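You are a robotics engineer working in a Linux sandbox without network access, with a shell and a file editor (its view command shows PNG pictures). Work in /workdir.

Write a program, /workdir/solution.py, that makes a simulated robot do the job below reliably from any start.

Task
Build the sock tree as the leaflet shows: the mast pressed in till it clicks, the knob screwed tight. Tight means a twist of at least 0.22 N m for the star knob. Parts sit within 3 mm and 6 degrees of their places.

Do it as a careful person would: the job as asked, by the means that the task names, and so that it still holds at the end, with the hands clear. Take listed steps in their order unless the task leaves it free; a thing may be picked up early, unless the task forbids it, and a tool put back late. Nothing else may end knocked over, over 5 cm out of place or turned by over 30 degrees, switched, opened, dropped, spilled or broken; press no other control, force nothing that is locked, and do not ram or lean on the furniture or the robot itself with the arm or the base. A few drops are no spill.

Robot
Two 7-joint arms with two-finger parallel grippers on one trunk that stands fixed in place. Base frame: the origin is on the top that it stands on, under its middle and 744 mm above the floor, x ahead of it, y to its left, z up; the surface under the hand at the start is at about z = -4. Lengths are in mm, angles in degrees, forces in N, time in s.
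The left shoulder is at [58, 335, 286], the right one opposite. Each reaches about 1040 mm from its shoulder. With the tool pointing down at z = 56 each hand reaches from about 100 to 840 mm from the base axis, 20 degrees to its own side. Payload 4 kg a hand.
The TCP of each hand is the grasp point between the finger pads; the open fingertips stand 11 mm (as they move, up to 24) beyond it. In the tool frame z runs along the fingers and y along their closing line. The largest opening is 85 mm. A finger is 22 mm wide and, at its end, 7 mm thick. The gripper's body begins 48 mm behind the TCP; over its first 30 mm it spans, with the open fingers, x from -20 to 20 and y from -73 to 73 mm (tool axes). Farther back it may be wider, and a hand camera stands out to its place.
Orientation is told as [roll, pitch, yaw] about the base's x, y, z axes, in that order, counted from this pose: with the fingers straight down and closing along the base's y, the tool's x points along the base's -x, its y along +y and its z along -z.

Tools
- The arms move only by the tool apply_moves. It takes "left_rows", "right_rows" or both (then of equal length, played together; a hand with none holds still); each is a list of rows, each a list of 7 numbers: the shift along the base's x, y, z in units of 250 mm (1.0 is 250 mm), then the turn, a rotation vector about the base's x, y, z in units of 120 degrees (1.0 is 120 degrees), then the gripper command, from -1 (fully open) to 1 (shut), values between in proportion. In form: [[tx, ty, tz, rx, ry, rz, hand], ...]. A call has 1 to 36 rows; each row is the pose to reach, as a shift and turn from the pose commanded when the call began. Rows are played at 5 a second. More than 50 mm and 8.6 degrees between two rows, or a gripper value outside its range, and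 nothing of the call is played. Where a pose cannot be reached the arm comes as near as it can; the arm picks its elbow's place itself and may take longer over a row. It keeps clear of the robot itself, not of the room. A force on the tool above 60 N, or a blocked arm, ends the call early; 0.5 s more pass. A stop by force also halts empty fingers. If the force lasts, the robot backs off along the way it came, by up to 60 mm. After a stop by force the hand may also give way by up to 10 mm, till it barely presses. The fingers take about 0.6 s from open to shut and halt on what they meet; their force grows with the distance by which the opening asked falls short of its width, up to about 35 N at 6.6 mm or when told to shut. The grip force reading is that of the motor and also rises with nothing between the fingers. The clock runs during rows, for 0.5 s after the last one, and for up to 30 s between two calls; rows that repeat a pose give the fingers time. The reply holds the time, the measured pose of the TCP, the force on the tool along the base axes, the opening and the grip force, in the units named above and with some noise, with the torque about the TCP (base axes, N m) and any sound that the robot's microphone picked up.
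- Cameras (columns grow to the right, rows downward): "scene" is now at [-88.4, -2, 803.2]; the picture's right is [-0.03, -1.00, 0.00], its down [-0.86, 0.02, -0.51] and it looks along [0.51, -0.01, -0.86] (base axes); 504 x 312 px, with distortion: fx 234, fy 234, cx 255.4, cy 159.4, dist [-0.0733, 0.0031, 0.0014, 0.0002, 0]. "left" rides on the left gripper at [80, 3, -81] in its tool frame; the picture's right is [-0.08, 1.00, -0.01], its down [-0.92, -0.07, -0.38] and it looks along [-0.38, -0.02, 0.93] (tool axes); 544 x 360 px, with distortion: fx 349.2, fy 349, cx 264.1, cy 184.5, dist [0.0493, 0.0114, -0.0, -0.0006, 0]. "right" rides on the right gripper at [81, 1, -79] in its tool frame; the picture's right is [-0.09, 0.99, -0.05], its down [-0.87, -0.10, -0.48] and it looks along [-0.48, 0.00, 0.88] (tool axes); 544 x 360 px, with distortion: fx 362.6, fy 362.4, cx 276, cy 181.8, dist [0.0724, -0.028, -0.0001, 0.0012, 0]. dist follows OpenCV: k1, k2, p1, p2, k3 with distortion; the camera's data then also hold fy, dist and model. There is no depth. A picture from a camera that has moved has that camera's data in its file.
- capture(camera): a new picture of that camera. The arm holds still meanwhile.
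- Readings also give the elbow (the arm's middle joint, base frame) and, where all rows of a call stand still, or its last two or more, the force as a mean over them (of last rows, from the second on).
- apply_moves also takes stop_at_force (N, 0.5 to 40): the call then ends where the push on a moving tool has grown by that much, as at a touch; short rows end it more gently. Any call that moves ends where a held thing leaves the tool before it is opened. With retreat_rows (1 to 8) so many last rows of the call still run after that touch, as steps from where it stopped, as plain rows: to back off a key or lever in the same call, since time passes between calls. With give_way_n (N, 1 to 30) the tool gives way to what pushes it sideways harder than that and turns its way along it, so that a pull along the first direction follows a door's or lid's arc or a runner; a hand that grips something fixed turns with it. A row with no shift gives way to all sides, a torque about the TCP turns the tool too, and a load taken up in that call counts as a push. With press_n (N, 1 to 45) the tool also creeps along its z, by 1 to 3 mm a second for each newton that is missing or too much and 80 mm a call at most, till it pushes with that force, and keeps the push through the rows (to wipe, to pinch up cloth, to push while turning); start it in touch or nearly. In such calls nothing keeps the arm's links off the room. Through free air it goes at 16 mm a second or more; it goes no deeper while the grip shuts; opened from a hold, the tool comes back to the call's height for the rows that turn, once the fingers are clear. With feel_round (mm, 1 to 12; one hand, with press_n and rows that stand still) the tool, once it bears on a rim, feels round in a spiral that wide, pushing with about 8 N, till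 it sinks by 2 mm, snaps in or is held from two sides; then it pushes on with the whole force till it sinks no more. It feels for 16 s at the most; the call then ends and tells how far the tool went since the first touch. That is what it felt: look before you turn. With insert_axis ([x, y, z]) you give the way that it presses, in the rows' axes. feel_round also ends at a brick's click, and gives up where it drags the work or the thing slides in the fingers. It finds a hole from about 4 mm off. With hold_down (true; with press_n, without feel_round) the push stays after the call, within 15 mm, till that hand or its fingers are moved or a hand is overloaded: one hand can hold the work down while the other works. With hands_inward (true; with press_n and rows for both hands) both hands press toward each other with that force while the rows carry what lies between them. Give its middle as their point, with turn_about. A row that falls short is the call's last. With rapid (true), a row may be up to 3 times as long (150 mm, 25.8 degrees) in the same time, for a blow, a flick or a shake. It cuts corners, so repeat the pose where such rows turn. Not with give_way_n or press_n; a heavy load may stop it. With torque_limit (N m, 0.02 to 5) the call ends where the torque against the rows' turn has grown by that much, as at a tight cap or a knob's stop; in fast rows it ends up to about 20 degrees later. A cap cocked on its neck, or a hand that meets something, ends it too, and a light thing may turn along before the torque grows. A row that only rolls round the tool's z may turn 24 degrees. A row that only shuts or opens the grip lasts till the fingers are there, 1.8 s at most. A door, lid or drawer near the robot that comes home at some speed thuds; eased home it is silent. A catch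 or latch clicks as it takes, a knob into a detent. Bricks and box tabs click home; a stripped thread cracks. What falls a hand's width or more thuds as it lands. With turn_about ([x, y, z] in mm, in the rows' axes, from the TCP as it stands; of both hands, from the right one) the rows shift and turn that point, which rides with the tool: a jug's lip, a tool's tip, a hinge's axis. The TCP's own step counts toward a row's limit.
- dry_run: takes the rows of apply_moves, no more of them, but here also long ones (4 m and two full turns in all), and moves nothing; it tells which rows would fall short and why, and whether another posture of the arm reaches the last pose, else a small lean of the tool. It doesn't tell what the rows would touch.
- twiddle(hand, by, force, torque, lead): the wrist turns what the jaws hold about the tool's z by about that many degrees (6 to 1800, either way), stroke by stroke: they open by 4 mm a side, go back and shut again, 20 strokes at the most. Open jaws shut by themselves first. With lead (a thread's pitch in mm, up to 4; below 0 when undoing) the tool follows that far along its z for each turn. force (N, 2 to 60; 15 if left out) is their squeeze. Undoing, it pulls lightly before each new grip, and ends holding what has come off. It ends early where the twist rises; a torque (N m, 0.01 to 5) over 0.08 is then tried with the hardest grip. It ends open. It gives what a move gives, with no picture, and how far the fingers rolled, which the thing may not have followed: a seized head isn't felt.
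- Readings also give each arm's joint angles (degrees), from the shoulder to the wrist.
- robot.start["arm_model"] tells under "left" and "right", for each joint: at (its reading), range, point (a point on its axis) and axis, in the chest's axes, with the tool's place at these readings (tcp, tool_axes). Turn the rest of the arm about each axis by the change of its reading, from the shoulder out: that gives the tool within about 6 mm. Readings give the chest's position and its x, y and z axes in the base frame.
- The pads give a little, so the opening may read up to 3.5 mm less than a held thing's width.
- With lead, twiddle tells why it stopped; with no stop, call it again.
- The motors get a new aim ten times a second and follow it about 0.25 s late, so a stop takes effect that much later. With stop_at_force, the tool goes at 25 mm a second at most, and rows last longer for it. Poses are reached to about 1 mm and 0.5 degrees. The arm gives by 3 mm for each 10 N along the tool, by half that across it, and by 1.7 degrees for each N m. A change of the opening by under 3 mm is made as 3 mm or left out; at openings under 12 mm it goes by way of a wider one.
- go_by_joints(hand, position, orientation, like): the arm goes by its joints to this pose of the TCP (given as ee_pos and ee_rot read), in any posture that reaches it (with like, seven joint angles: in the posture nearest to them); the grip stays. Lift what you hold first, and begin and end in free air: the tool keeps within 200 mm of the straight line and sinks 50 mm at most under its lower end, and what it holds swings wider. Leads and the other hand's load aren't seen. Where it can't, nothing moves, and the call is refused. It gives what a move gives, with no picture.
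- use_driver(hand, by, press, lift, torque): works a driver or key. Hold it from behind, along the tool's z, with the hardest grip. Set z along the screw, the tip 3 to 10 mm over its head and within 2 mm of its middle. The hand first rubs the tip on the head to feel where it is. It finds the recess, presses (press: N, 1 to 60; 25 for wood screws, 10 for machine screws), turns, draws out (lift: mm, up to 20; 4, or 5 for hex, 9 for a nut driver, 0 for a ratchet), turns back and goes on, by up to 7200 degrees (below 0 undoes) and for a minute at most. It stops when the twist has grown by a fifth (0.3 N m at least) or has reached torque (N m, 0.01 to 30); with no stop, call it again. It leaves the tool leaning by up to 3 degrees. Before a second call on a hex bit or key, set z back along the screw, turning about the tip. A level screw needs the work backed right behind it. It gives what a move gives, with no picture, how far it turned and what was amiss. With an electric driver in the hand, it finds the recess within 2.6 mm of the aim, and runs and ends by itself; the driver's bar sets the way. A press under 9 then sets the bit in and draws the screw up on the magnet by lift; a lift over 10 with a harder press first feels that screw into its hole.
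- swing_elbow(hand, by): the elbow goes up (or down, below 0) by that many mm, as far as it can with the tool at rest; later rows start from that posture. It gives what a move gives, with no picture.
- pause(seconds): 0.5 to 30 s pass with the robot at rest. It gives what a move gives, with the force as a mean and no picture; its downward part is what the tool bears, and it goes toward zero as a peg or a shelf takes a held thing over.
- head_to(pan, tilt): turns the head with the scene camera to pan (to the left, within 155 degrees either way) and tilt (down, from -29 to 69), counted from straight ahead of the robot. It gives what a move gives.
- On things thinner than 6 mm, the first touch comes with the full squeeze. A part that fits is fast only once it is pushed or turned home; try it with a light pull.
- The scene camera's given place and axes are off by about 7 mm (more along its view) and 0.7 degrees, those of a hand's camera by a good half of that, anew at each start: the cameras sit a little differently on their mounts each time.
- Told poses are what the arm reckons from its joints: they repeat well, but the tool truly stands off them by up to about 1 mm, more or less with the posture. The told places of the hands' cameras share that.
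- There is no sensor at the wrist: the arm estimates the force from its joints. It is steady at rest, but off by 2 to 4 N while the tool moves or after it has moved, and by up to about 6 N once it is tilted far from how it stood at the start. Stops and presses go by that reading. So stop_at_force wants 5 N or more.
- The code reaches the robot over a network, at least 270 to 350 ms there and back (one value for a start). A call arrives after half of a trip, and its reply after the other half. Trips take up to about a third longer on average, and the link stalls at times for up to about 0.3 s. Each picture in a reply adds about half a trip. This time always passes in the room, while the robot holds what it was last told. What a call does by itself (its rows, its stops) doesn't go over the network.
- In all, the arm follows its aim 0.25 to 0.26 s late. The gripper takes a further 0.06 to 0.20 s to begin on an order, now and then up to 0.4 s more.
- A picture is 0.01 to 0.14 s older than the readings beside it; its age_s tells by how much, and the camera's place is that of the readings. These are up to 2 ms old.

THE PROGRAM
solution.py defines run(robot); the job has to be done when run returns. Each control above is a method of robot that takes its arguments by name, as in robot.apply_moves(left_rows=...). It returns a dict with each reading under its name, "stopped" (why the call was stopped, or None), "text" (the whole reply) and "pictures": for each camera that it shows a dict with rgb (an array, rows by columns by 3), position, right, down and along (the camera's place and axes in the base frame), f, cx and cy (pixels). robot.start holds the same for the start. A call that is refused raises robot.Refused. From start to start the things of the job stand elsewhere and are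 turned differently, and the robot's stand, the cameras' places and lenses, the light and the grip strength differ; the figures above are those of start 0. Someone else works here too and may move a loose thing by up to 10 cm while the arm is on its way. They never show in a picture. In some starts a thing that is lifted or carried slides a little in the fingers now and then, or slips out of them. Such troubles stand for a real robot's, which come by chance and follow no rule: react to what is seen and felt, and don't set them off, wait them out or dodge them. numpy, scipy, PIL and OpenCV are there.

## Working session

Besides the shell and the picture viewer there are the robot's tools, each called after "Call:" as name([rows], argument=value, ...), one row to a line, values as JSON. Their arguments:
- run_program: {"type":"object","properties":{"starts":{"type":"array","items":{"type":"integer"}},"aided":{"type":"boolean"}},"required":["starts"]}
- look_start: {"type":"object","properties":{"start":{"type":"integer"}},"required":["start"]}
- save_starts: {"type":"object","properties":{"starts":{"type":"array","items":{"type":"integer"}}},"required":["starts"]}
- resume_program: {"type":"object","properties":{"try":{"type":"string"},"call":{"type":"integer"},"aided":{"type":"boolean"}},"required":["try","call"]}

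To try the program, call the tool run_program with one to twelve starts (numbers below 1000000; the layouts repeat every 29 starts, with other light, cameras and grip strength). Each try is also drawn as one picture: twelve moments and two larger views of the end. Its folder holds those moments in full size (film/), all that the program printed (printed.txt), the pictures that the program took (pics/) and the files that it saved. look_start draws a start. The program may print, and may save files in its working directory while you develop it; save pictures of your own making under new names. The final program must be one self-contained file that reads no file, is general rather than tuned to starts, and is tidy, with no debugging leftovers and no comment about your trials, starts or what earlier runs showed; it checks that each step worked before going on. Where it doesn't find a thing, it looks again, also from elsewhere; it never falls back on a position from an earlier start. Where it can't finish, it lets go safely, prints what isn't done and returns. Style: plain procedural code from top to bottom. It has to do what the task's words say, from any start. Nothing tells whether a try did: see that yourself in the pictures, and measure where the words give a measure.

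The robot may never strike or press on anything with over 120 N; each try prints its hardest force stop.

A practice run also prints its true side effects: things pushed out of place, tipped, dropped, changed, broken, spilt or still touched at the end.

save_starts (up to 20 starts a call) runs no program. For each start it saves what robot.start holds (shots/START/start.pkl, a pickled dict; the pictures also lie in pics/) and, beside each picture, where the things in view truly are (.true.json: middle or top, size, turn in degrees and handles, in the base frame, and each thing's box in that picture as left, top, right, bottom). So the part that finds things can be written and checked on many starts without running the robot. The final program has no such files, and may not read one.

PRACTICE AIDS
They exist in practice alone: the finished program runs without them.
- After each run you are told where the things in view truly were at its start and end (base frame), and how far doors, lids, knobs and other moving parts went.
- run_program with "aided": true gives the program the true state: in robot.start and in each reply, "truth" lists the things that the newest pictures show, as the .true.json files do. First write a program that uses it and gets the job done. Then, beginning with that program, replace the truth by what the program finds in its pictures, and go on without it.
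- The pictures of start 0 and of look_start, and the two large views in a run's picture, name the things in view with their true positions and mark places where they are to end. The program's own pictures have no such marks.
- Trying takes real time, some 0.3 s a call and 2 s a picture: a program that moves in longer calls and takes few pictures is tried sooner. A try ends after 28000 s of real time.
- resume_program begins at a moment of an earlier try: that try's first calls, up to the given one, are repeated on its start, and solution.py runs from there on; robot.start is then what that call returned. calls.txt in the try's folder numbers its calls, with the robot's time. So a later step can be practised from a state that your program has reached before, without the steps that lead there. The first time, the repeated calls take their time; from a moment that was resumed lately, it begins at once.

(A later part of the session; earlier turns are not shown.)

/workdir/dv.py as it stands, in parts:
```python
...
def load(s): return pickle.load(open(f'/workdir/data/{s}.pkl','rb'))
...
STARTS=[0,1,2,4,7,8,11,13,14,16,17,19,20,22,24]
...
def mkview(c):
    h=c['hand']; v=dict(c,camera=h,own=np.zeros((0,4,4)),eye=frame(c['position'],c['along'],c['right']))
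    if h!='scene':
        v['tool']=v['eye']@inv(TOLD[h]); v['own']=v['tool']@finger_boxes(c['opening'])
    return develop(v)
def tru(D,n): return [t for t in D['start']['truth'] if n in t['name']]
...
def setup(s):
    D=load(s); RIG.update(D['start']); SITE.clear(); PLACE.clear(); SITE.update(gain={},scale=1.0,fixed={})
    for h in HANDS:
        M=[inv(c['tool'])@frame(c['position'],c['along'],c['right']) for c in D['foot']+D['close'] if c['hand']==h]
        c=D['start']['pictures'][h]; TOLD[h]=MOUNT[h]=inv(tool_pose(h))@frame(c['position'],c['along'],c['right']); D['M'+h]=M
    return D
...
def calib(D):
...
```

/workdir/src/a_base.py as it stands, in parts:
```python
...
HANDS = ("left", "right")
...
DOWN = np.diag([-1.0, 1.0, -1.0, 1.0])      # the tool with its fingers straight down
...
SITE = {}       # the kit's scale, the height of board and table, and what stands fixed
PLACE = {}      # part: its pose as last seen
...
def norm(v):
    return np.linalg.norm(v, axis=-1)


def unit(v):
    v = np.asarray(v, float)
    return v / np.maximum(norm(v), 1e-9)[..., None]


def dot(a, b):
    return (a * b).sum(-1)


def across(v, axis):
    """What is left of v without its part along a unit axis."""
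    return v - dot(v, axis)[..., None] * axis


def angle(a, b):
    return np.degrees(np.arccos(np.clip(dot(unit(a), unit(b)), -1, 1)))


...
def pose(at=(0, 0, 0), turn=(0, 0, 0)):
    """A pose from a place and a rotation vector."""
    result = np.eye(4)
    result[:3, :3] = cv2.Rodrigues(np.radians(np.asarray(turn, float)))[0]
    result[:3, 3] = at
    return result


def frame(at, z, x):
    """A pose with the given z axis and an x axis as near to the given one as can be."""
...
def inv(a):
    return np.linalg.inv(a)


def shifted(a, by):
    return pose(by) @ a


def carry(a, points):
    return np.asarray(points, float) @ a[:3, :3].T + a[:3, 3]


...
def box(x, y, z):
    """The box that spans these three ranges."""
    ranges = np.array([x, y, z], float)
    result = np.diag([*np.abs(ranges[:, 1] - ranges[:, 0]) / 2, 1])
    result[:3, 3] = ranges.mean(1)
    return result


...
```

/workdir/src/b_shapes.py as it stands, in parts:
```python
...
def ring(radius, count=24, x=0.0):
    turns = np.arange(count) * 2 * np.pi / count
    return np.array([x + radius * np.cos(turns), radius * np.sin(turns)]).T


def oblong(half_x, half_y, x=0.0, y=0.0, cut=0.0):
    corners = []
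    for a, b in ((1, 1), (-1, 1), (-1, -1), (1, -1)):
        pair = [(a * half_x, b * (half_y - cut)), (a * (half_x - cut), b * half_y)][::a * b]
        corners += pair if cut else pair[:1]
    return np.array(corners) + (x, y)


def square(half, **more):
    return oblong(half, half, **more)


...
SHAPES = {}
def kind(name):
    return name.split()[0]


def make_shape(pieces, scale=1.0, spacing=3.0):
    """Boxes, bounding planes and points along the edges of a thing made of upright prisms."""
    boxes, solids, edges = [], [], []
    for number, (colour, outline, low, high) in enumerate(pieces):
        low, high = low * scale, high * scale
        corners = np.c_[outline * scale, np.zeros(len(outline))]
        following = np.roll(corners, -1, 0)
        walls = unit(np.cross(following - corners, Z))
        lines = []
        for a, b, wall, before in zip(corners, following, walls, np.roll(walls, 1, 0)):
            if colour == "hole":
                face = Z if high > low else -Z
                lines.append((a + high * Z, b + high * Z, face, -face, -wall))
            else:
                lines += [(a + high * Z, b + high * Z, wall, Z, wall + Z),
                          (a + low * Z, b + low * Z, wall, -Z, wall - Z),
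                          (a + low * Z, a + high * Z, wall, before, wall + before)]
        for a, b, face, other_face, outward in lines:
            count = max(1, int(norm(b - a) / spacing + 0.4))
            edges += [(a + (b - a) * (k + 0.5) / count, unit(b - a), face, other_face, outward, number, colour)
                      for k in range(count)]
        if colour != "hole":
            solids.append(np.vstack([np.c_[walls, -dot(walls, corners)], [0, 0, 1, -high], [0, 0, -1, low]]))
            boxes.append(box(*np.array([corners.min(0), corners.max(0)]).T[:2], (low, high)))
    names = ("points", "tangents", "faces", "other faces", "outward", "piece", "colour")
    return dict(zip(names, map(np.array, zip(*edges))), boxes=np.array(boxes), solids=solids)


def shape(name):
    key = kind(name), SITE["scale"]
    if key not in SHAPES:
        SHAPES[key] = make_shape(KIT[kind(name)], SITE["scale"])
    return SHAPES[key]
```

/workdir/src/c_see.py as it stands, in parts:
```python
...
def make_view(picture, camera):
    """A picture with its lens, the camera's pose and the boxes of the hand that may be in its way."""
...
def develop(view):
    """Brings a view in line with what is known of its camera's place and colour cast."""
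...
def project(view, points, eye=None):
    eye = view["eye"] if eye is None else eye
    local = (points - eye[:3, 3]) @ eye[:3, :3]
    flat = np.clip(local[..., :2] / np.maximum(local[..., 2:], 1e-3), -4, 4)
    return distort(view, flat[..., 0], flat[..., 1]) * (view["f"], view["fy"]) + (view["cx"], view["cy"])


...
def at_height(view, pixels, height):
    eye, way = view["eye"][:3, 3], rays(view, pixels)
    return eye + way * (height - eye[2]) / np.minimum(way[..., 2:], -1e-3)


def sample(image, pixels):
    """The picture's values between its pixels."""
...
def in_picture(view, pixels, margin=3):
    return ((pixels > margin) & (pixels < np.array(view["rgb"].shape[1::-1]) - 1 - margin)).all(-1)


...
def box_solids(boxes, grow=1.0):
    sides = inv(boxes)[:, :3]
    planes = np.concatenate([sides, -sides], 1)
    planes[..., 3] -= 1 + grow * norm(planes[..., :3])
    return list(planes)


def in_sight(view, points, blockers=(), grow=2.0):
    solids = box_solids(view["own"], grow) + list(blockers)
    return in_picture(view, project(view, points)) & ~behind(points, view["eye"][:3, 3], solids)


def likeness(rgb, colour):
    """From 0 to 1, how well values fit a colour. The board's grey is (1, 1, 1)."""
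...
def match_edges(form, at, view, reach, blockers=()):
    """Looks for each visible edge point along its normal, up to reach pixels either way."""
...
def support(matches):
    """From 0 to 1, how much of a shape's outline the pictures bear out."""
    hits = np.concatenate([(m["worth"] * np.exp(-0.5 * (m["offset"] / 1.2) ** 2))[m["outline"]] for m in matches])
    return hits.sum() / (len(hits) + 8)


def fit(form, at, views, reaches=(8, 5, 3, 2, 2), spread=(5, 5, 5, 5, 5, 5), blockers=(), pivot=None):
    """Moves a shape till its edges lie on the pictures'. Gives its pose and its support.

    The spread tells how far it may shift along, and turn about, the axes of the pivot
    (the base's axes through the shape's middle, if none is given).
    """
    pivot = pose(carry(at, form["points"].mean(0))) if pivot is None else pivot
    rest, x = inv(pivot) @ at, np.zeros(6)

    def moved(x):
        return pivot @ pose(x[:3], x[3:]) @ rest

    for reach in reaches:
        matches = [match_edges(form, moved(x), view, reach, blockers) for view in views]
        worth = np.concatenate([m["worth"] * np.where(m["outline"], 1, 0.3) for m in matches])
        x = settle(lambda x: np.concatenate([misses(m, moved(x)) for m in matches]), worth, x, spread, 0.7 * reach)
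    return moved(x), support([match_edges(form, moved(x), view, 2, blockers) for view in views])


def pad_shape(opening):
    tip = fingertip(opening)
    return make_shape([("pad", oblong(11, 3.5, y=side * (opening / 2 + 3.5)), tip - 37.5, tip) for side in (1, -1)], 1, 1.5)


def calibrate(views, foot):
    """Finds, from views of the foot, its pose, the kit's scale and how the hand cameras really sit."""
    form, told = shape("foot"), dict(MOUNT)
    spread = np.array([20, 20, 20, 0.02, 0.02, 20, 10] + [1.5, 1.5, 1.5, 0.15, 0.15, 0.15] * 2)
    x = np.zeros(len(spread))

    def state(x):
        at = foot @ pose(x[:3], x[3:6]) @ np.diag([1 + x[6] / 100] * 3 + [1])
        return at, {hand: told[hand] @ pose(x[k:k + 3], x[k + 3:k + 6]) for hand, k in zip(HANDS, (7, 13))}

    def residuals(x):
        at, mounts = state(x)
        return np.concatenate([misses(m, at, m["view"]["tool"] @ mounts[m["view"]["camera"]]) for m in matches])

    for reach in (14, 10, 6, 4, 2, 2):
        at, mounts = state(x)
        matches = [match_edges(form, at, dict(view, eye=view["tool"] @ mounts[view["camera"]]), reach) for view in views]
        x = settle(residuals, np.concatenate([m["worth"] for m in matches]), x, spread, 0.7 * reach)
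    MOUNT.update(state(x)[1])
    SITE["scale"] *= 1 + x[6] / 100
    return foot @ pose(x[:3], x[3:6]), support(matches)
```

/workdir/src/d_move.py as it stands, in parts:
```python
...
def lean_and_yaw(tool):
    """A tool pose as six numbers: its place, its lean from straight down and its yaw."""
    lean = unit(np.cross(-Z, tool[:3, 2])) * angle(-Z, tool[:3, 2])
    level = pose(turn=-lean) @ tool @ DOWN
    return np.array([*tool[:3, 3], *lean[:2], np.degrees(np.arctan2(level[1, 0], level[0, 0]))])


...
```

View /workdir/tmp/a.png

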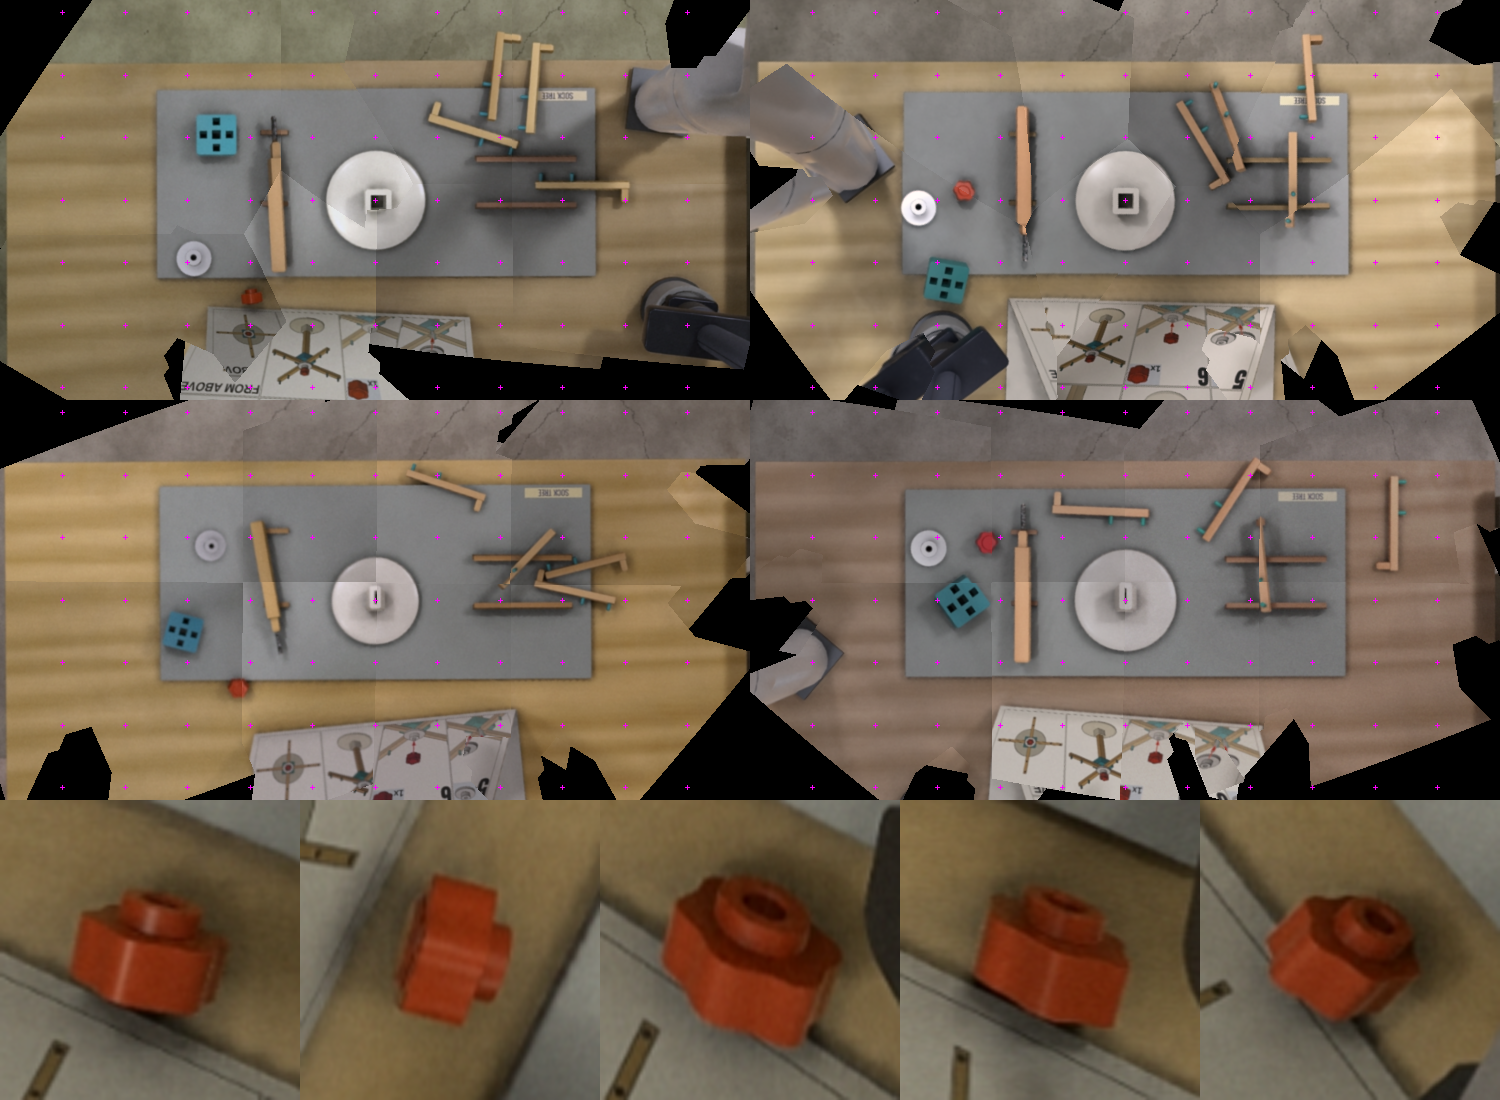

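```bash
cd /workdir; ./py - <<'E'
s=open('src/b_shapes.py').read()
s=s.replace('#KIT\n','''SOCKET_TOP, SHOULDER, STUD_TIP = 44.8, 168.1, 229.6     # heights on the foot and along the mast
HUB_HIGH, HOLE_OUT = 24.0, 18.9                         # the hub, and its outer holes from its middle
BAR_HIGH, LEG_LONG, PEGS = 11.6, 19.7, (79.9, 126.8)    # a drying arm; x runs from its leg along its bar
DISC_HIGH, KNOB_HIGH = 17.9, 21.7
BOARD_THICK = 8.8

# Each thing is a set of upright prisms: colour, outline, lower and upper end.
# A hole is drawn where it opens, at the second height.
KIT = {
    "foot": [("white", ring(74.4, 72), 0, 11), ("white", square(17.6, cut=2), 14, SOCKET_TOP),
             ("hole", square(10.3), 14, SOCKET_TOP)],
    "mast": [("wood", square(9.9), 0, SHOULDER), ("wood", square(5.95), SHOULDER, 191.3),
             ("steel", ring(3.75, 12), 191.3, STUD_TIP)],
    "hub": [("teal", square(28.75, cut=2.7), 0, HUB_HIGH), ("hole", square(6.35), 0, HUB_HIGH),
            *[("hole", square(5.3, x=x, y=y), 0, HUB_HIGH) for x, y in ring(HOLE_OUT, 4)]],
    "arm": [("wood", oblong(70.45, 5.8, x=64), 0, BAR_HIGH), ("wood", square(4.87), -LEG_LONG, 0),
            *[("teal", ring(2.8, 10, x), BAR_HIGH, 24.1) for x in PEGS]],
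    "disc": [("white", ring(26.4, 48), 0, 6.5), ("white", ring(11.5), 6.5, DISC_HIGH),
             ("hole", ring(4.5, 16), 0, DISC_HIGH), ("hole", ring(4.5, 16), DISC_HIGH, 0)],
    "knob": [("red", ring(15.55 + 1.2 * np.cos(np.arange(36) * np.pi / 3), 36), 6, 19.9), ("red", ring(8.8, 16), 0, 6),
             ("hole", ring(11.2), 0, 20.5), ("hole", ring(4, 16), 6, 0)],
    "board": [("white", oblong(355, 153), -BOARD_THICK, 0),
              *[("wood", oblong(80, 4.5, x=240, y=y), 0, 21) for y in (-37, 37)],
              *[("wood", oblong(22, 4, x=-165, y=y), 0, 8) for y in (-37, 80)]],
    "leaflet": [("white", oblong(210, 148.5, y=148.5), -1, 0)],
}
''')
s=s.replace('''            solids.append(np.vstack([np.c_[walls, -dot(walls, corners)], [0, 0, 1, -high], [0, 0, -1, low]]))
            boxes.append(box(*np.array([corners.min(0), corners.max(0)]).T[:2], (low, high)))
''','''            solids.append(np.vstack([np.c_[walls, -dot(walls, corners)], [0, 0, 1, -high], [0, 0, -1, low]]))
            bounds = box(*np.array([corners.min(0), corners.max(0)]).T[:2], (low, high))
            if len(corners) > 20:
                boxes += [pose(turn=Z * turn) @ bounds @ np.diag([1, 0.27, 1, 1]) for turn in range(0, 180, 30)]
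            else:
                boxes.append(bounds)
''')
s=s.replace('''        SHAPES[key] = make_shape(KIT[kind(name)], SITE["scale"])
''','''        scale, spacing = (1.0, 8.0) if name in ("board", "leaflet") else (SITE["scale"], 3.0)
        SHAPES[key] = make_shape(KIT[kind(name)], scale, spacing)
''').replace("def make_shape(pieces, scale=1.0, spacing=3.0)","def make_shape(pieces, scale, spacing)")
s+='''def middle(name):
    points = shape(name)["points"]
    return (points.min(0) + points.max(0)) / 2


def centre(name, at):
    return carry(at, middle(name))


'''
open('src/b_shapes.py','w').write(s)
s=open('src/c_see.py').read()
i=s.index('def pad_shape'); j=s.index('def calibrate'); s=s[:i]+s[j:]
s=s.replace('''    (the base's axes through the shape's middle, if none is given).
''','''    (the base's axes through the shape's middle, if none is given); two more numbers
    let it stretch by so many percent along the first two.
''').replace("rest, x = inv(pivot) @ at, np.zeros(6)","rest, x = inv(pivot) @ at, np.zeros(len(spread))").replace('''        return pivot @ pose(x[:3], x[3:]) @ rest
''','''        stretch = np.ones(4)
        stretch[:len(x) - 6] += x[6:] / 100
        return pivot @ pose(x[:3], x[3:6]) * stretch @ rest
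''')
open('src/c_see.py','w').write(s)
E
cat > src/e_find.py <<'E'
# ---------------------------------------------------------------- finding things in pictures

def edge_map(views, height, cell):
    """The pictures' edges laid onto a level plane: its grid, and each edge's strength and doubled direction."""
    seen = np.concatenate([at_height(view, square(0.5, x=0.5, y=0.5) * view["rgb"].shape[1::-1], height) for view in views])
    low, high = np.maximum(seen.min(0)[:2], (-150, -800)), np.minimum(seen.max(0)[:2], (1100, 800))
    x, y = np.meshgrid(*(np.arange(a, max(b, a + 100), cell) for a, b in zip(low, high)))
    grid = np.stack([x, y, np.full_like(x, height)], -1)
    total, count = np.zeros(x.shape, complex), np.zeros(x.shape)
    for view in views:
        pixels = project(view, grid)
        flat = np.log(sample(cv2.GaussianBlur(view["image"], (0, 0), 0.7), pixels) + 0.15)
        flat = 2 * flat - 1.4 * flat.mean(-1, keepdims=True)
        slope = cv2.Sobel(flat, -1, 1, 0) / 8 + 1j * cv2.Sobel(flat, -1, 0, 1) / 8
        doubled = (slope ** 2).sum(-1)
        total += in_picture(view, pixels) * doubled / (np.abs(doubled) + 0.04 ** 2)
        count += in_picture(view, pixels)
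    field = total / np.maximum(count, 1)
    return grid, np.dstack([field.real, field.imag]).astype(np.float32)


def outline_places(views, height, outline, yaws, cell, most):
    """The level poses at which an outline best lies on the pictures' edges."""
    grid, field = edge_map(views, height, cell)
    field = cv2.GaussianBlur(field, (0, 0), 0.8)
    corners = (outline[:, 0] + 1j * outline[:, 1]) / cell
    sides = [(a, b - a, int(abs(b - a)) + 1) for a, b in zip(corners, np.roll(corners, -1))]
    points = np.concatenate([a + side * (np.arange(count) + 0.5) / count for a, side, count in sides])
    normals = np.concatenate([np.full(count, 1j * side / abs(side)) for _, side, count in sides])
    half = int(np.abs(points).max()) + 2
    field = np.pad(field, ((half, half), (half, half), (0, 0)))
    scores = []
    for spin in np.exp(1j * np.radians(yaws)):
        spots, doubled = np.round(points * spin) + half * (1 + 1j), (normals * spin) ** 2
        pattern = np.zeros((2 * half + 1, 2 * half + 1, 2), np.float32)
        np.add.at(pattern, (spots.imag.astype(int), spots.real.astype(int)), np.c_[doubled.real, doubled.imag])
        scores.append(cv2.matchTemplate(field, pattern, cv2.TM_CCORR) / len(points))
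    best, yaw = np.max(scores, 0), np.array(yaws)[np.argmax(scores, 0)]
    peaks = (best == cv2.dilate(best, np.ones((11, 11)))) & (best > 0.12)
    return [pose(grid[peaks][k], Z * yaw[peaks][k]) for k in np.argsort(-best[peaks])[:most]]


def blobs(view, colour, height, least, most):
    """The middle pixels of the patches of a colour whose area, at that height, is within these bounds."""
    mask = (likeness(cv2.GaussianBlur(view["image"], (0, 0), 0.7), colour) > 0.35).astype(np.uint8)
    _, _, stats, middles = cv2.connectedComponentsWithStats(mask)
    depth = dot(at_height(view, middles[1:], height) - view["eye"][:3, 3], view["eye"][:3, 2])
    area = stats[1:, cv2.CC_STAT_AREA] * (depth / view["f"]) ** 2
    return middles[1:][(area > least) & (area < most) & (depth < 650)]


def guesses(name, view):
    """Lists of poses in which the part may lie, one list for each spot that looks like it."""
    scale, level = SITE["scale"], SITE["level"]
    over, sideways = pose(turn=X * 180), pose(turn=X * 90)

    def lying(spot, turns):
        return [pose(spot, Z * yaw) @ tipped @ pose(-middle(name)) for tipped, yaws in turns for yaw in yaws]

    if name == "hub":
        spots = at_height(view, blobs(view, "teal", level + 15, 700, 7000), level + 12)
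        return [lying(spot, [(pose(), range(0, 90, 18)), (sideways, range(0, 180, 20))]) for spot in spots]
    if name == "knob":
        spots = at_height(view, blobs(view, "red", level + 12, 300, 1800), level + 11)
        return [lying(spot, [(pose(), (0, 20, 40)), (over, (0, 20, 40)), (sideways, range(0, 360, 30))]) for spot in spots]
    if name == "disc":
        spots = outline_places([view], level + 4, ring(26.4 * scale), [0], 2.0, 4)
        return [lying(spot[:3, 3] + 4 * Z, [(pose(), [0]), (over, [0])]) for spot in spots]
    if name == "mast":
        spots = outline_places([view], level + 18, oblong(84, 11) * scale, range(0, 180, 3), 2.5, 4)
        return [[spot @ pose(turn=Y * turn) @ pose(-Z * (84 * scale + off)) for turn in (90, -90) for off in (-10, 0, 10, 20)]
                for spot in spots]
    found = []
    for pegs in itertools.permutations(blobs(view, "teal", level + 15, 6, 260)[:24], 2):
        poses = []
        for roll, heights in ((90, (3, 3)), (-90, (3, 3)), (0, (39, 39)), (0, (26, 18))):
            inner, outer = (at_height(view, peg, level + height) for peg, height in zip(pegs, heights))
            if abs(norm(outer - inner) / (scale * (PEGS[1] - PEGS[0])) - 1) < 0.15:
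                along = unit(outer - inner)
                poses.append(frame((inner + outer) / 2, across(Z, along), along) @ pose(turn=X * roll)
                             @ pose(-scale * np.array([np.mean(PEGS), 0, 18.5])))
        found += [poses] if poses else []
    return found


def on_table(name, at):
    """Whether a part would lie near the board, at a sensible height and not in the leaflet's print."""
    spot = centre(name, at)
    u, v, height = carry(inv(SITE["board"]), spot)
    return abs(u) < 620 and abs(v) < 380 and -25 < height < 70


def same_spot(name, a, b):
    if kind(name) == "arm":
        ends = np.outer(PEGS, X) + 15 * Z
        return norm(carry(a, ends).mean(0) - carry(b, ends).mean(0)) < 14 and angle(a[:3, 0], b[:3, 0]) % 165 < 15
    return norm(centre(name, a) - centre(name, b)) < 30


def detect(name, views):
    """Where such a part lies in the views: (support, pose, number of views that show it), the best first."""
    form, found = shape(name), []
    blockers = box_solids(SITE["fixed"]["leaflet"][:1])

    def showing(at):
        points = carry(at, form["points"][::7])
        return [view for view in views if in_sight(view, points, blockers).mean() > 0.5]

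    for view in views:
        for poses in guesses(name, view):
            poses = [at for at in poses if on_table(name, at) and in_sight(view, centre(name, at)[None], blockers)[0]]
            tried = sorted((fit(form, at, [view], (6, 4, 2), (5, 5, 3, 3, 3, 8)) for at in poses), key=lambda t: -t[1])
            for at, first in tried[:3]:
                if first < max(0.3, tried[0][1] - 0.08) or not showing(at):
                    continue
                used = sorted(showing(at), key=lambda v: norm(v["eye"][:3, 3] - at[:3, 3]))[:4]
                ray = unit(centre(name, at) - view["eye"][:3, 3])
                at = max((shifted(at, ray * by) for by in (0, -5, 5, -10, 10, -16, 16)),
                         key=lambda at: support([match_edges(form, at, v, 2, blockers) for v in used]))
                at, score = fit(form, at, used, (4, 3, 2, 2), blockers=blockers)
                if on_table(name, at):
                    found.append((score, at, len(used)))
    distinct = []
    for item in sorted(found, key=lambda item: -item[0]):
        if not any(same_spot(name, item[1], kept[1]) for kept in distinct):
            distinct.append(item)
    return distinct


def rough_board(view):
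    """The board's pose in a picture of the head's camera: a grey oblong with wood all round, or None."""
    rim, outward = (shape("board")[key][shape("board")["piece"] == 0] for key in ("points", "faces"))
    rated = []
    for at in outline_places([view], 0, oblong(355, 153), range(0, 180, 2), 10.0, 12):
        inside, outside = (np.log(sample(view["image"], project(view, carry(at, rim + outward * by))) + 0.05) for by in (-26, 22))
        warmer = (outside - inside) @ (1, 0, -1)
        rated.append((np.mean(warmer > 0.12), at))
    score, at = max(rated, key=lambda item: item[0], default=(0, None))
    return at if score > 0.55 else None


def balance_colours(views):
    """Sets each hand camera's gains so that the board comes out as (1, 1, 1)."""
    points = carry(SITE["board"], list(itertools.product(range(-320, 321, 10), range(-120, 121, 10), [0])))
    for hand in HANDS:
        greys = [sample(v["rgb"], project(v, points[in_sight(v, points)])) for v in views if v["camera"] == hand]
        SITE["gain"][hand] = 1 / np.median(np.concatenate(greys), 0)
    for view in views:
        develop(view)


def fit_board(views):
    """Fits the board with its rack and notes it, and the table under it, as fixed things."""
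    spread = (15, 15, 0.02, 0.01, 0.01, 3, 3, 3)
    starts = [SITE["board"] @ pose((0, 0, SITE["level"] - SITE["board"][2, 3]), Z * turn) for turn in (0, 180)]
    at, _ = max((fit(shape("board"), at, views, (20, 12, 6, 3, 2), spread, pivot=at) for at in starts), key=lambda t: t[1])
    SITE["board"] = frame(at[:3, 3], Z, at[:3, 0])
    SITE["fixed"]["board"] = at @ shape("board")["boxes"]
    SITE["fixed"]["table"] = [box((-2000, 2000), (-2000, 2000), (-200, SITE["level"] - BOARD_THICK))]


def fit_leaflet(views):
    """Finds the leaflet, which leans back on its easel beside the board; tells whether it did."""
    tried = []
    for turn, u, v in itertools.product((0, 180), range(-160, 161, 40), (195, 225, 260)):
        stand = SITE["board"] @ pose(turn=Z * turn) @ pose((u, v, -BOARD_THICK))
        tried.append(fit(shape("leaflet"), stand @ pose(turn=X * 62), views, (20, 12, 5), (40, 40, 0.1, 0.1, 0.02, 8), pivot=stand))
    at, score = max((fit(shape("leaflet"), at, views, (10, 6, 3, 2), (9, 9, 1, 0.3, 0.3, 3))
                     for at, _ in sorted(tried, key=lambda t: -t[1])[:6]), key=lambda t: t[1])
    stand = frame(at[:3, 3], Z, at[:3, 0])
    SITE["fixed"]["leaflet"] = np.array([at @ box((-214, 214), (-2, 302), (-8, 2)), stand @ box((-180, 180), (125, 200), (0, 230))])
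    return score


def rough_foot(views):
    """The foot's pose, with a first idea of the kit's scale, or None."""
    tried = []
    for scale in (0.92, 0.97, 1.02, 1.07):
        form = make_shape(KIT["foot"], scale, 3.0)
        for spot in outline_places(views, SITE["level"] + 10, ring(74.4 * scale), [0], 3.0, 2):
            for yaw in (0, 22, 45, 67):
                at = spot @ pose(-10 * Z, Z * yaw)
                tried.append((*fit(form, at, views, (8, 5, 3), (8, 8, 8, 0.01, 0.01, 15)), scale))
    at, score, SITE["scale"] = max(tried, key=lambda t: t[1], default=(None, 0, 1.0))
    return at, score


E
sed -i "s/return s.replace('#KIT.*/return s/" dv.py
cat >> dv.py <<'E'
np.set_printoptions(suppress=True,precision=1,linewidth=200)
def site(s):
    D=setup(s); F,F2,q,V=calib(D); b=tru(D,'board')[0]; SITE['level']=F2[2,3]; PLACE['foot']=F2
    SITE['board']=pose([*b['centre'][:2],0],Z*b['yaw']); balance_colours(V); fit_board(V[-8:])
    l=tru(D,'leaflet')[0]; L=pose([*l['centre'][:2],F2[2,3]-9],Z*l['yaw'])
    if L[:3,1]@(np.array(b['centre'])-l['centre'])>0: L=L@pose(turn=Z*180)
    L=L@pose((0,-96,0)); SITE['fixed']['leaflet']=np.array([L@pose(turn=X*62)@box((-214,214),(-2,302),(-8,2)),L@box((-180,180),(125,200),(0,230))])
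    return D,V
E
cat > tmp/t6.py <<'E'
from dv import *
import json
for s in range(29):
    d=pickle.load(open(f'shots/{s}/start.pkl','rb')); SITE.update(gain={},scale=1.)
    b=[t for t in json.load(open(f'shots/{s}/pics/000_scene.true.json'))['things'] if 'board' in t['name']][0]
    at=rough_board(make_view(d['pictures']['scene'],'scene'))
    print(s,None if at is None else ((at[:2,3]-b['centre'][:2]).astype(int).tolist(),int((lean_and_yaw(at@DOWN)[5]-b['yaw']+90)%180-90)),end='; ')
print()
ims=[]
for s in STARTS:
    D=setup(s); t=time.time(); sv=mkview(D['scene'][1]); SITE['board']=rough_board(sv); SITE['level']=4
    V=[mkview(c) for c in D['survey']]; V=[V[k] for k in(0,2,5,7)]; balance_colours(V)
    F,q=rough_foot(V); f=tru(D,'foot')[0]; fit_board(V); t1=time.time(); ql=fit_leaflet(V+[sv]); l=tru(D,'leaflet')[0]; L=SITE['fixed']['leaflet'][0]; Lp=frame(L[:3,3],Z,L[:3,0])
    print(s,'foot %.2f'%q,F[:3,3]-[*f['centre'][:2],f['foot_top_z'][0]],int((lean_and_yaw(F@DOWN)[5]-f['yaw']+45)%90-45),'%.0f'%(SITE['scale']*150-f['size'][0]),'board',SITE['board'][:2,3]-tru(D,'board')[0]['centre'][:2],SITE['board'][:3,0]@(F[:3,3]-tru(D,'mast')[0]['centre'])>0,'leaf %.2f'%ql,carry(inv(Lp),l['centre']),'%.1f %.1f'%((lean_and_yaw(Lp@DOWN)[5]-l['yaw']+90)%180-90,angle(L[:3,2],Z)),'%.1f %.1f'%(t1-t,time.time()-t1))
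E
./py tmp/t6.py
```

```text
0 ([0, 3], -1); 1 ([10, 7], 0); 2 ([19, 4], 1); 3 ([-15, -10], 0); 4 ([-5, 12], -1); 5 ([14, -3], 1); 6 ([12, -1], 1); 7 ([7, -1], -1); 8 ([-9, -18], 0); 9 ([-4, 2], 0); 10 ([4, 11], -1); 11 ([6, 20], 0); 12 ([-19, -3], 0); 13 ([28, 0], -1); 14 ([-5, -4], -1); 15 ([7, 26], 0); 16 ([10, 6], 1); 17 ([4, 17], 0); 18 ([-14, 27], 0); 19 ([-7, -7], 0); 20 ([18, 16], -1); 21 ([12, 18], 0); 22 ([-2, 16], -1); 23 ([4, -26], 0); 24 ([18, 12], -1); 25 ([4, 15], 0); 26 ([1, 6], 1); 27 ([0, 8], 0); 28 ([-3, -7], 1); 
0 foot 0.42 [-1.1 -1.2 -3.4] 0 4 board [-0.5 -0.6] True leaf 0.51 [ 2.  19.5  2.9] -0.8 61.2 5.5 4.5
1 foot 0.48 [ 2.7  2.9 -1.1] 1 2 board [1.5 0.2] True leaf 0.53 [-3.1 23.4 -2.4] 0.4 61.5 5.8 5.5
2 foot 0.54 [-2.8  3.1 13.9] 0 -2 board [1.5 1.4] True leaf 0.42 [ 5.1 27.  -1.3] 0.3 62.6 6.1 7.3
4 foot 0.37 [ 4.7  0.2 -2.2] 3 -2 board [-3.7  7.8] True leaf 0.55 [-3.8 17.3  6.6] 0.3 60.5 6.4 6.4
7 foot 0.46 [-0.1 -1.5 10. ] 2 -5 board [ 0.4 -0.6] True leaf 0.37 [-10.4  22.7  -2.1] 0.3 61.6 5.2 4.2
8 foot 0.47 [ 2.8 -1.   4.8] 4 -2 board [ 2.4 -2.7] True leaf 0.43 [ 1.8 14.5 -0.4] 1.5 61.6 4.2 5.1
11 foot 0.59 [2.4 1.3 5. ] -2 -1 board [ 1.6 -0.7] True leaf 0.44 [-1.  22.5  4. ] 0.2 62.6 6.4 7.3
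13 foot 0.37 [ 0.2 -4.9 -1.8] 7 2 board [1.8 0.4] True leaf 0.33 [ 3.9 23.4  5.3] 0.2 62.1 5.0 5.6
14 foot 0.35 [ 4.1 -0.8 -2.9] 0 -2 board [-4.5  2.9] True leaf 0.52 [ 1.1 13.9  6.5] 0.5 60.6 5.3 3.9
16 foot 0.41 [-4.6 -3.1  3.5] 1 1 board [-1.3 -1.6] True leaf 0.45 [ 0.1 15.9  6.6] -0.1 61.9 4.9 4.0
17 foot 0.39 [ 0.5 -3.4  2.4] 0 4 board [ 2.5 18.5] True leaf 0.51 [-4.6 19.  -1.1] 0.1 62.0 6.5 5.2
19 foot 0.42 [ 0.5 -2.3  4.3] 0 -2 board [-1.5  1.6] True leaf 0.37 [-0.7 -3.7  1.3] -0.4 61.6 3.7 5.8
20 foot 0.62 [ -1.6  -1.2 -10.9] 1 -1 board [-0.8 -1.3] True leaf 0.44 [17.2 23.7  5.2] -0.5 62.8 5.0 3.8
22 foot 0.49 [ 1.3 -1.2 -0.7] -2 0 board [ 0.3 -1.1] True leaf 0.50 [-8.9 11.9 -0.7] 0.4 61.3 5.6 6.9
24 foot 0.42 [ 1.   3.  -5.8] 0 2 board [-1.   2.8] True leaf 0.41 [18.2 22.4 -4.4] 0.5 61.3 5.8 6.4
```

```bash
cd /workdir && ls && wc -l src/*.py && cat src/a_base.py src/b_shapes.py
```

```text
collect.py
data
dv.py
ex1.py
ex2.py
ex3.py
ex4.py
kit0.py
lib0.py
pics
py
runs
shots
solution.py
src
start0
tile.py
tmp
  119 src/a_base.py
  102 src/b_shapes.py
  232 src/c_see.py
  267 src/d_move.py
  187 src/e_find.py
  907 total
"""Builds the sock tree: mast into the foot, then hub, four drying arms, clamp disc and star knob.

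Lengths are in mm and angles in degrees. A pose is a 4 x 4 matrix. A box is a 4 x 4 matrix too:
its columns are its three half edges and its middle.
"""
import itertools

import cv2
import numpy as np
from scipy.spatial.transform import Rotation

HANDS = ("left", "right")
OTHER = {"left": "right", "right": "left"}
SIDE = {"left": 1, "right": -1}
X, Y, Z = np.eye(3)
DOWN = np.diag([-1.0, 1.0, -1.0, 1.0])      # the tool with its fingers straight down
WIDE = 85.0                                 # the largest opening

RIG = {}        # the robot, its arm model and its newest readings
MOUNT = {}      # hand: the pose of its camera in the tool frame
JAWS = {}       # hand: the opening last asked for
HELD = {}       # hand: the name of the part that it holds and that part's pose in the tool frame
SITE = {}       # the kit's scale, the height of board and table, and what stands fixed
PLACE = {}      # part: its pose as last seen
BUILT = {}      # part that is in the tree: its pose in the foot's frame


# ---------------------------------------------------------------- geometry

def norm(v):
    return np.linalg.norm(v, axis=-1)


def unit(v):
    v = np.asarray(v, float)
    return v / np.maximum(norm(v), 1e-9)[..., None]


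def dot(a, b):
    return (a * b).sum(-1)


def across(v, axis):
    """What is left of v without its part along a unit axis."""
    return v - dot(v, axis)[..., None] * axis


def angle(a, b):
    return np.degrees(np.arccos(np.clip(dot(unit(a), unit(b)), -1, 1)))


def heading(degrees):
    return np.array([np.cos(np.radians(degrees)), np.sin(np.radians(degrees)), 0.0])


def pose(at=(0, 0, 0), turn=(0, 0, 0)):
    """A pose from a place and a rotation vector."""
    result = np.eye(4)
    result[:3, :3] = cv2.Rodrigues(np.radians(np.asarray(turn, float)))[0]
    result[:3, 3] = at
    return result


def frame(at, z, x):
    """A pose with the given z axis and an x axis as near to the given one as can be."""
    result = pose(at)
    z = unit(z)
    x = unit(across(np.asarray(x, float), z))
    result[:3, :3] = np.array([x, np.cross(z, x), z]).T
    return result


def inv(a):
    return np.linalg.inv(a)


def shifted(a, by):
    return pose(by) @ a


def carry(a, points):
    return np.asarray(points, float) @ a[:3, :3].T + a[:3, 3]


def turn_between(a, b):
    """The rotation vector, in the base's axes, that takes pose a to pose b."""
    return Rotation.from_matrix(b[:3, :3] @ a[:3, :3].T).as_rotvec(degrees=True)


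def box(x, y, z):
    """The box that spans these three ranges."""
    ranges = np.array([x, y, z], float)
    result = np.diag([*np.abs(ranges[:, 1] - ranges[:, 0]) / 2, 1])
    result[:3, 3] = ranges.mean(1)
    return result


def beam(a, b, half_x, half_y, x=X):
    """The box round the line from a to b."""
    along = np.subtract(b, a)
    return frame(a, along, x) @ box((-half_x, half_x), (-half_y, half_y), (0, norm(along)))


def gaps(movers, others, most=40.0):
    """For each set of boxes in movers, its least distance from the other boxes (below 0: overlap)."""
    a = movers.reshape(-1, 4, 4)
    spread_a, spread_b = np.abs(a[:, :3, :3]).sum(2), np.abs(others[:, :3, :3]).sum(2)
    apart = np.abs(a[:, None, :3, 3] - others[None, :, :3, 3]) - spread_a[:, None] - spread_b[None]
    i, j = np.nonzero(apart.max(2) < most)
    halves = np.concatenate([a[i, :3, :3], others[j, :3, :3]], 2)
    faces = unit(halves.transpose(0, 2, 1))
    skew = np.cross(faces[:, :3, None], faces[:, None, 3:]).reshape(-1, 9, 3)
    axes = np.concatenate([faces, unit(skew + 1e-7)], 1)
    between = np.abs(dot(axes, (a[i, :3, 3] - others[j, :3, 3])[:, None]))
    result = np.full(len(a), most)
    np.minimum.at(result, i, (between - np.abs(axes @ halves).sum(2)).max(1))
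    return result.reshape(movers.shape[:-2]).min(-1)


# ---------------------------------------------------------------- the kit's shapes, at scale 1

def ring(radius, count=24, x=0.0):
    turns = np.arange(count) * 2 * np.pi / count
    return np.array([x + radius * np.cos(turns), radius * np.sin(turns)]).T


def oblong(half_x, half_y, x=0.0, y=0.0, cut=0.0):
    corners = []
    for a, b in ((1, 1), (-1, 1), (-1, -1), (1, -1)):
        pair = [(a * half_x, b * (half_y - cut)), (a * (half_x - cut), b * half_y)][::a * b]
        corners += pair if cut else pair[:1]
    return np.array(corners) + (x, y)


def square(half, **more):
    return oblong(half, half, **more)


SOCKET_TOP, SHOULDER, STUD_TIP = 44.8, 168.1, 229.6     # heights on the foot and along the mast
HUB_HIGH, HOLE_OUT = 24.0, 18.9                         # the hub, and its outer holes from its middle
BAR_HIGH, LEG_LONG, PEGS = 11.6, 19.7, (79.9, 126.8)    # a drying arm; x runs from its leg along its bar
DISC_HIGH, KNOB_HIGH = 17.9, 21.7
BOARD_THICK = 8.8

# Each thing is a set of upright prisms: colour, outline, lower and upper end.
# A hole is drawn where it opens, at the second height.
KIT = {
    "foot": [("white", ring(74.4, 72), 0, 11), ("white", square(17.6, cut=2), 14, SOCKET_TOP),
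             ("hole", square(10.3), 14, SOCKET_TOP)],
    "mast": [("wood", square(9.9), 0, SHOULDER), ("wood", square(5.95), SHOULDER, 191.3),
             ("steel", ring(3.75, 12), 191.3, STUD_TIP)],
    "hub": [("teal", square(28.75, cut=2.7), 0, HUB_HIGH), ("hole", square(6.35), 0, HUB_HIGH),
            *[("hole", square(5.3, x=x, y=y), 0, HUB_HIGH) for x, y in ring(HOLE_OUT, 4)]],
    "arm": [("wood", oblong(70.45, 5.8, x=64), 0, BAR_HIGH), ("wood", square(4.87), -LEG_LONG, 0),
            *[("teal", ring(2.8, 10, x), BAR_HIGH, 24.1) for x in PEGS]],
    "disc": [("white", ring(26.4, 48), 0, 6.5), ("white", ring(11.5), 6.5, DISC_HIGH),
             ("hole", ring(4.5, 16), 0, DISC_HIGH), ("hole", ring(4.5, 16), DISC_HIGH, 0)],
    "knob": [("red", ring(15.55 + 1.2 * np.cos(np.arange(36) * np.pi / 3), 36), 6, 19.9), ("red", ring(8.8, 16), 0, 6),
             ("hole", ring(11.2), 0, 20.5), ("hole", ring(4, 16), 6, 0)],
    "board": [("white", oblong(355, 153), -BOARD_THICK, 0),
              *[("wood", oblong(80, 4.5, x=240, y=y), 0, 21) for y in (-37, 37)],
              *[("wood", oblong(22, 4, x=-165, y=y), 0, 8) for y in (-37, 80)]],
    "leaflet": [("white", oblong(210, 148.5, y=148.5), -1, 0)],
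}
ARMS = ("arm 1", "arm 2", "arm 3", "arm 4")
SHAPES = {}


def kind(name):
    return name.split()[0]


def make_shape(pieces, scale, spacing):
    """Boxes, bounding planes and points along the edges of a thing made of upright prisms."""
    boxes, solids, edges = [], [], []
    for number, (colour, outline, low, high) in enumerate(pieces):
        low, high = low * scale, high * scale
        corners = np.c_[outline * scale, np.zeros(len(outline))]
        following = np.roll(corners, -1, 0)
        walls = unit(np.cross(following - corners, Z))
        lines = []
        for a, b, wall, before in zip(corners, following, walls, np.roll(walls, 1, 0)):
            if colour == "hole":
                face = Z if high > low else -Z
                lines.append((a + high * Z, b + high * Z, face, -face, -wall))
            else:
                lines += [(a + high * Z, b + high * Z, wall, Z, wall + Z),
                          (a + low * Z, b + low * Z, wall, -Z, wall - Z),
                          (a + low * Z, a + high * Z, wall, before, wall + before)]
        for a, b, face, other_face, outward in lines:
            count = max(1, int(norm(b - a) / spacing + 0.4))
            edges += [(a + (b - a) * (k + 0.5) / count, unit(b - a), face, other_face, outward, number, colour)
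                      for k in range(count)]
        if colour != "hole":
            solids.append(np.vstack([np.c_[walls, -dot(walls, corners)], [0, 0, 1, -high], [0, 0, -1, low]]))
            bounds = box(*np.array([corners.min(0), corners.max(0)]).T[:2], (low, high))
            if len(corners) > 20:
                boxes += [pose(turn=Z * turn) @ bounds @ np.diag([1, 0.27, 1, 1]) for turn in range(0, 180, 30)]
            else:
                boxes.append(bounds)
    names = ("points", "tangents", "faces", "other faces", "outward", "piece", "colour")
    return dict(zip(names, map(np.array, zip(*edges))), boxes=np.array(boxes), solids=solids)


def shape(name):
    key = kind(name), SITE["scale"]
    if key not in SHAPES:
        scale, spacing = (1.0, 8.0) if name in ("board", "leaflet") else (SITE["scale"], 3.0)
        SHAPES[key] = make_shape(KIT[kind(name)], scale, spacing)
    return SHAPES[key]


def middle(name):
    points = shape(name)["points"]
    return (points.min(0) + points.max(0)) / 2


def centre(name, at):
    return carry(at, middle(name))
```

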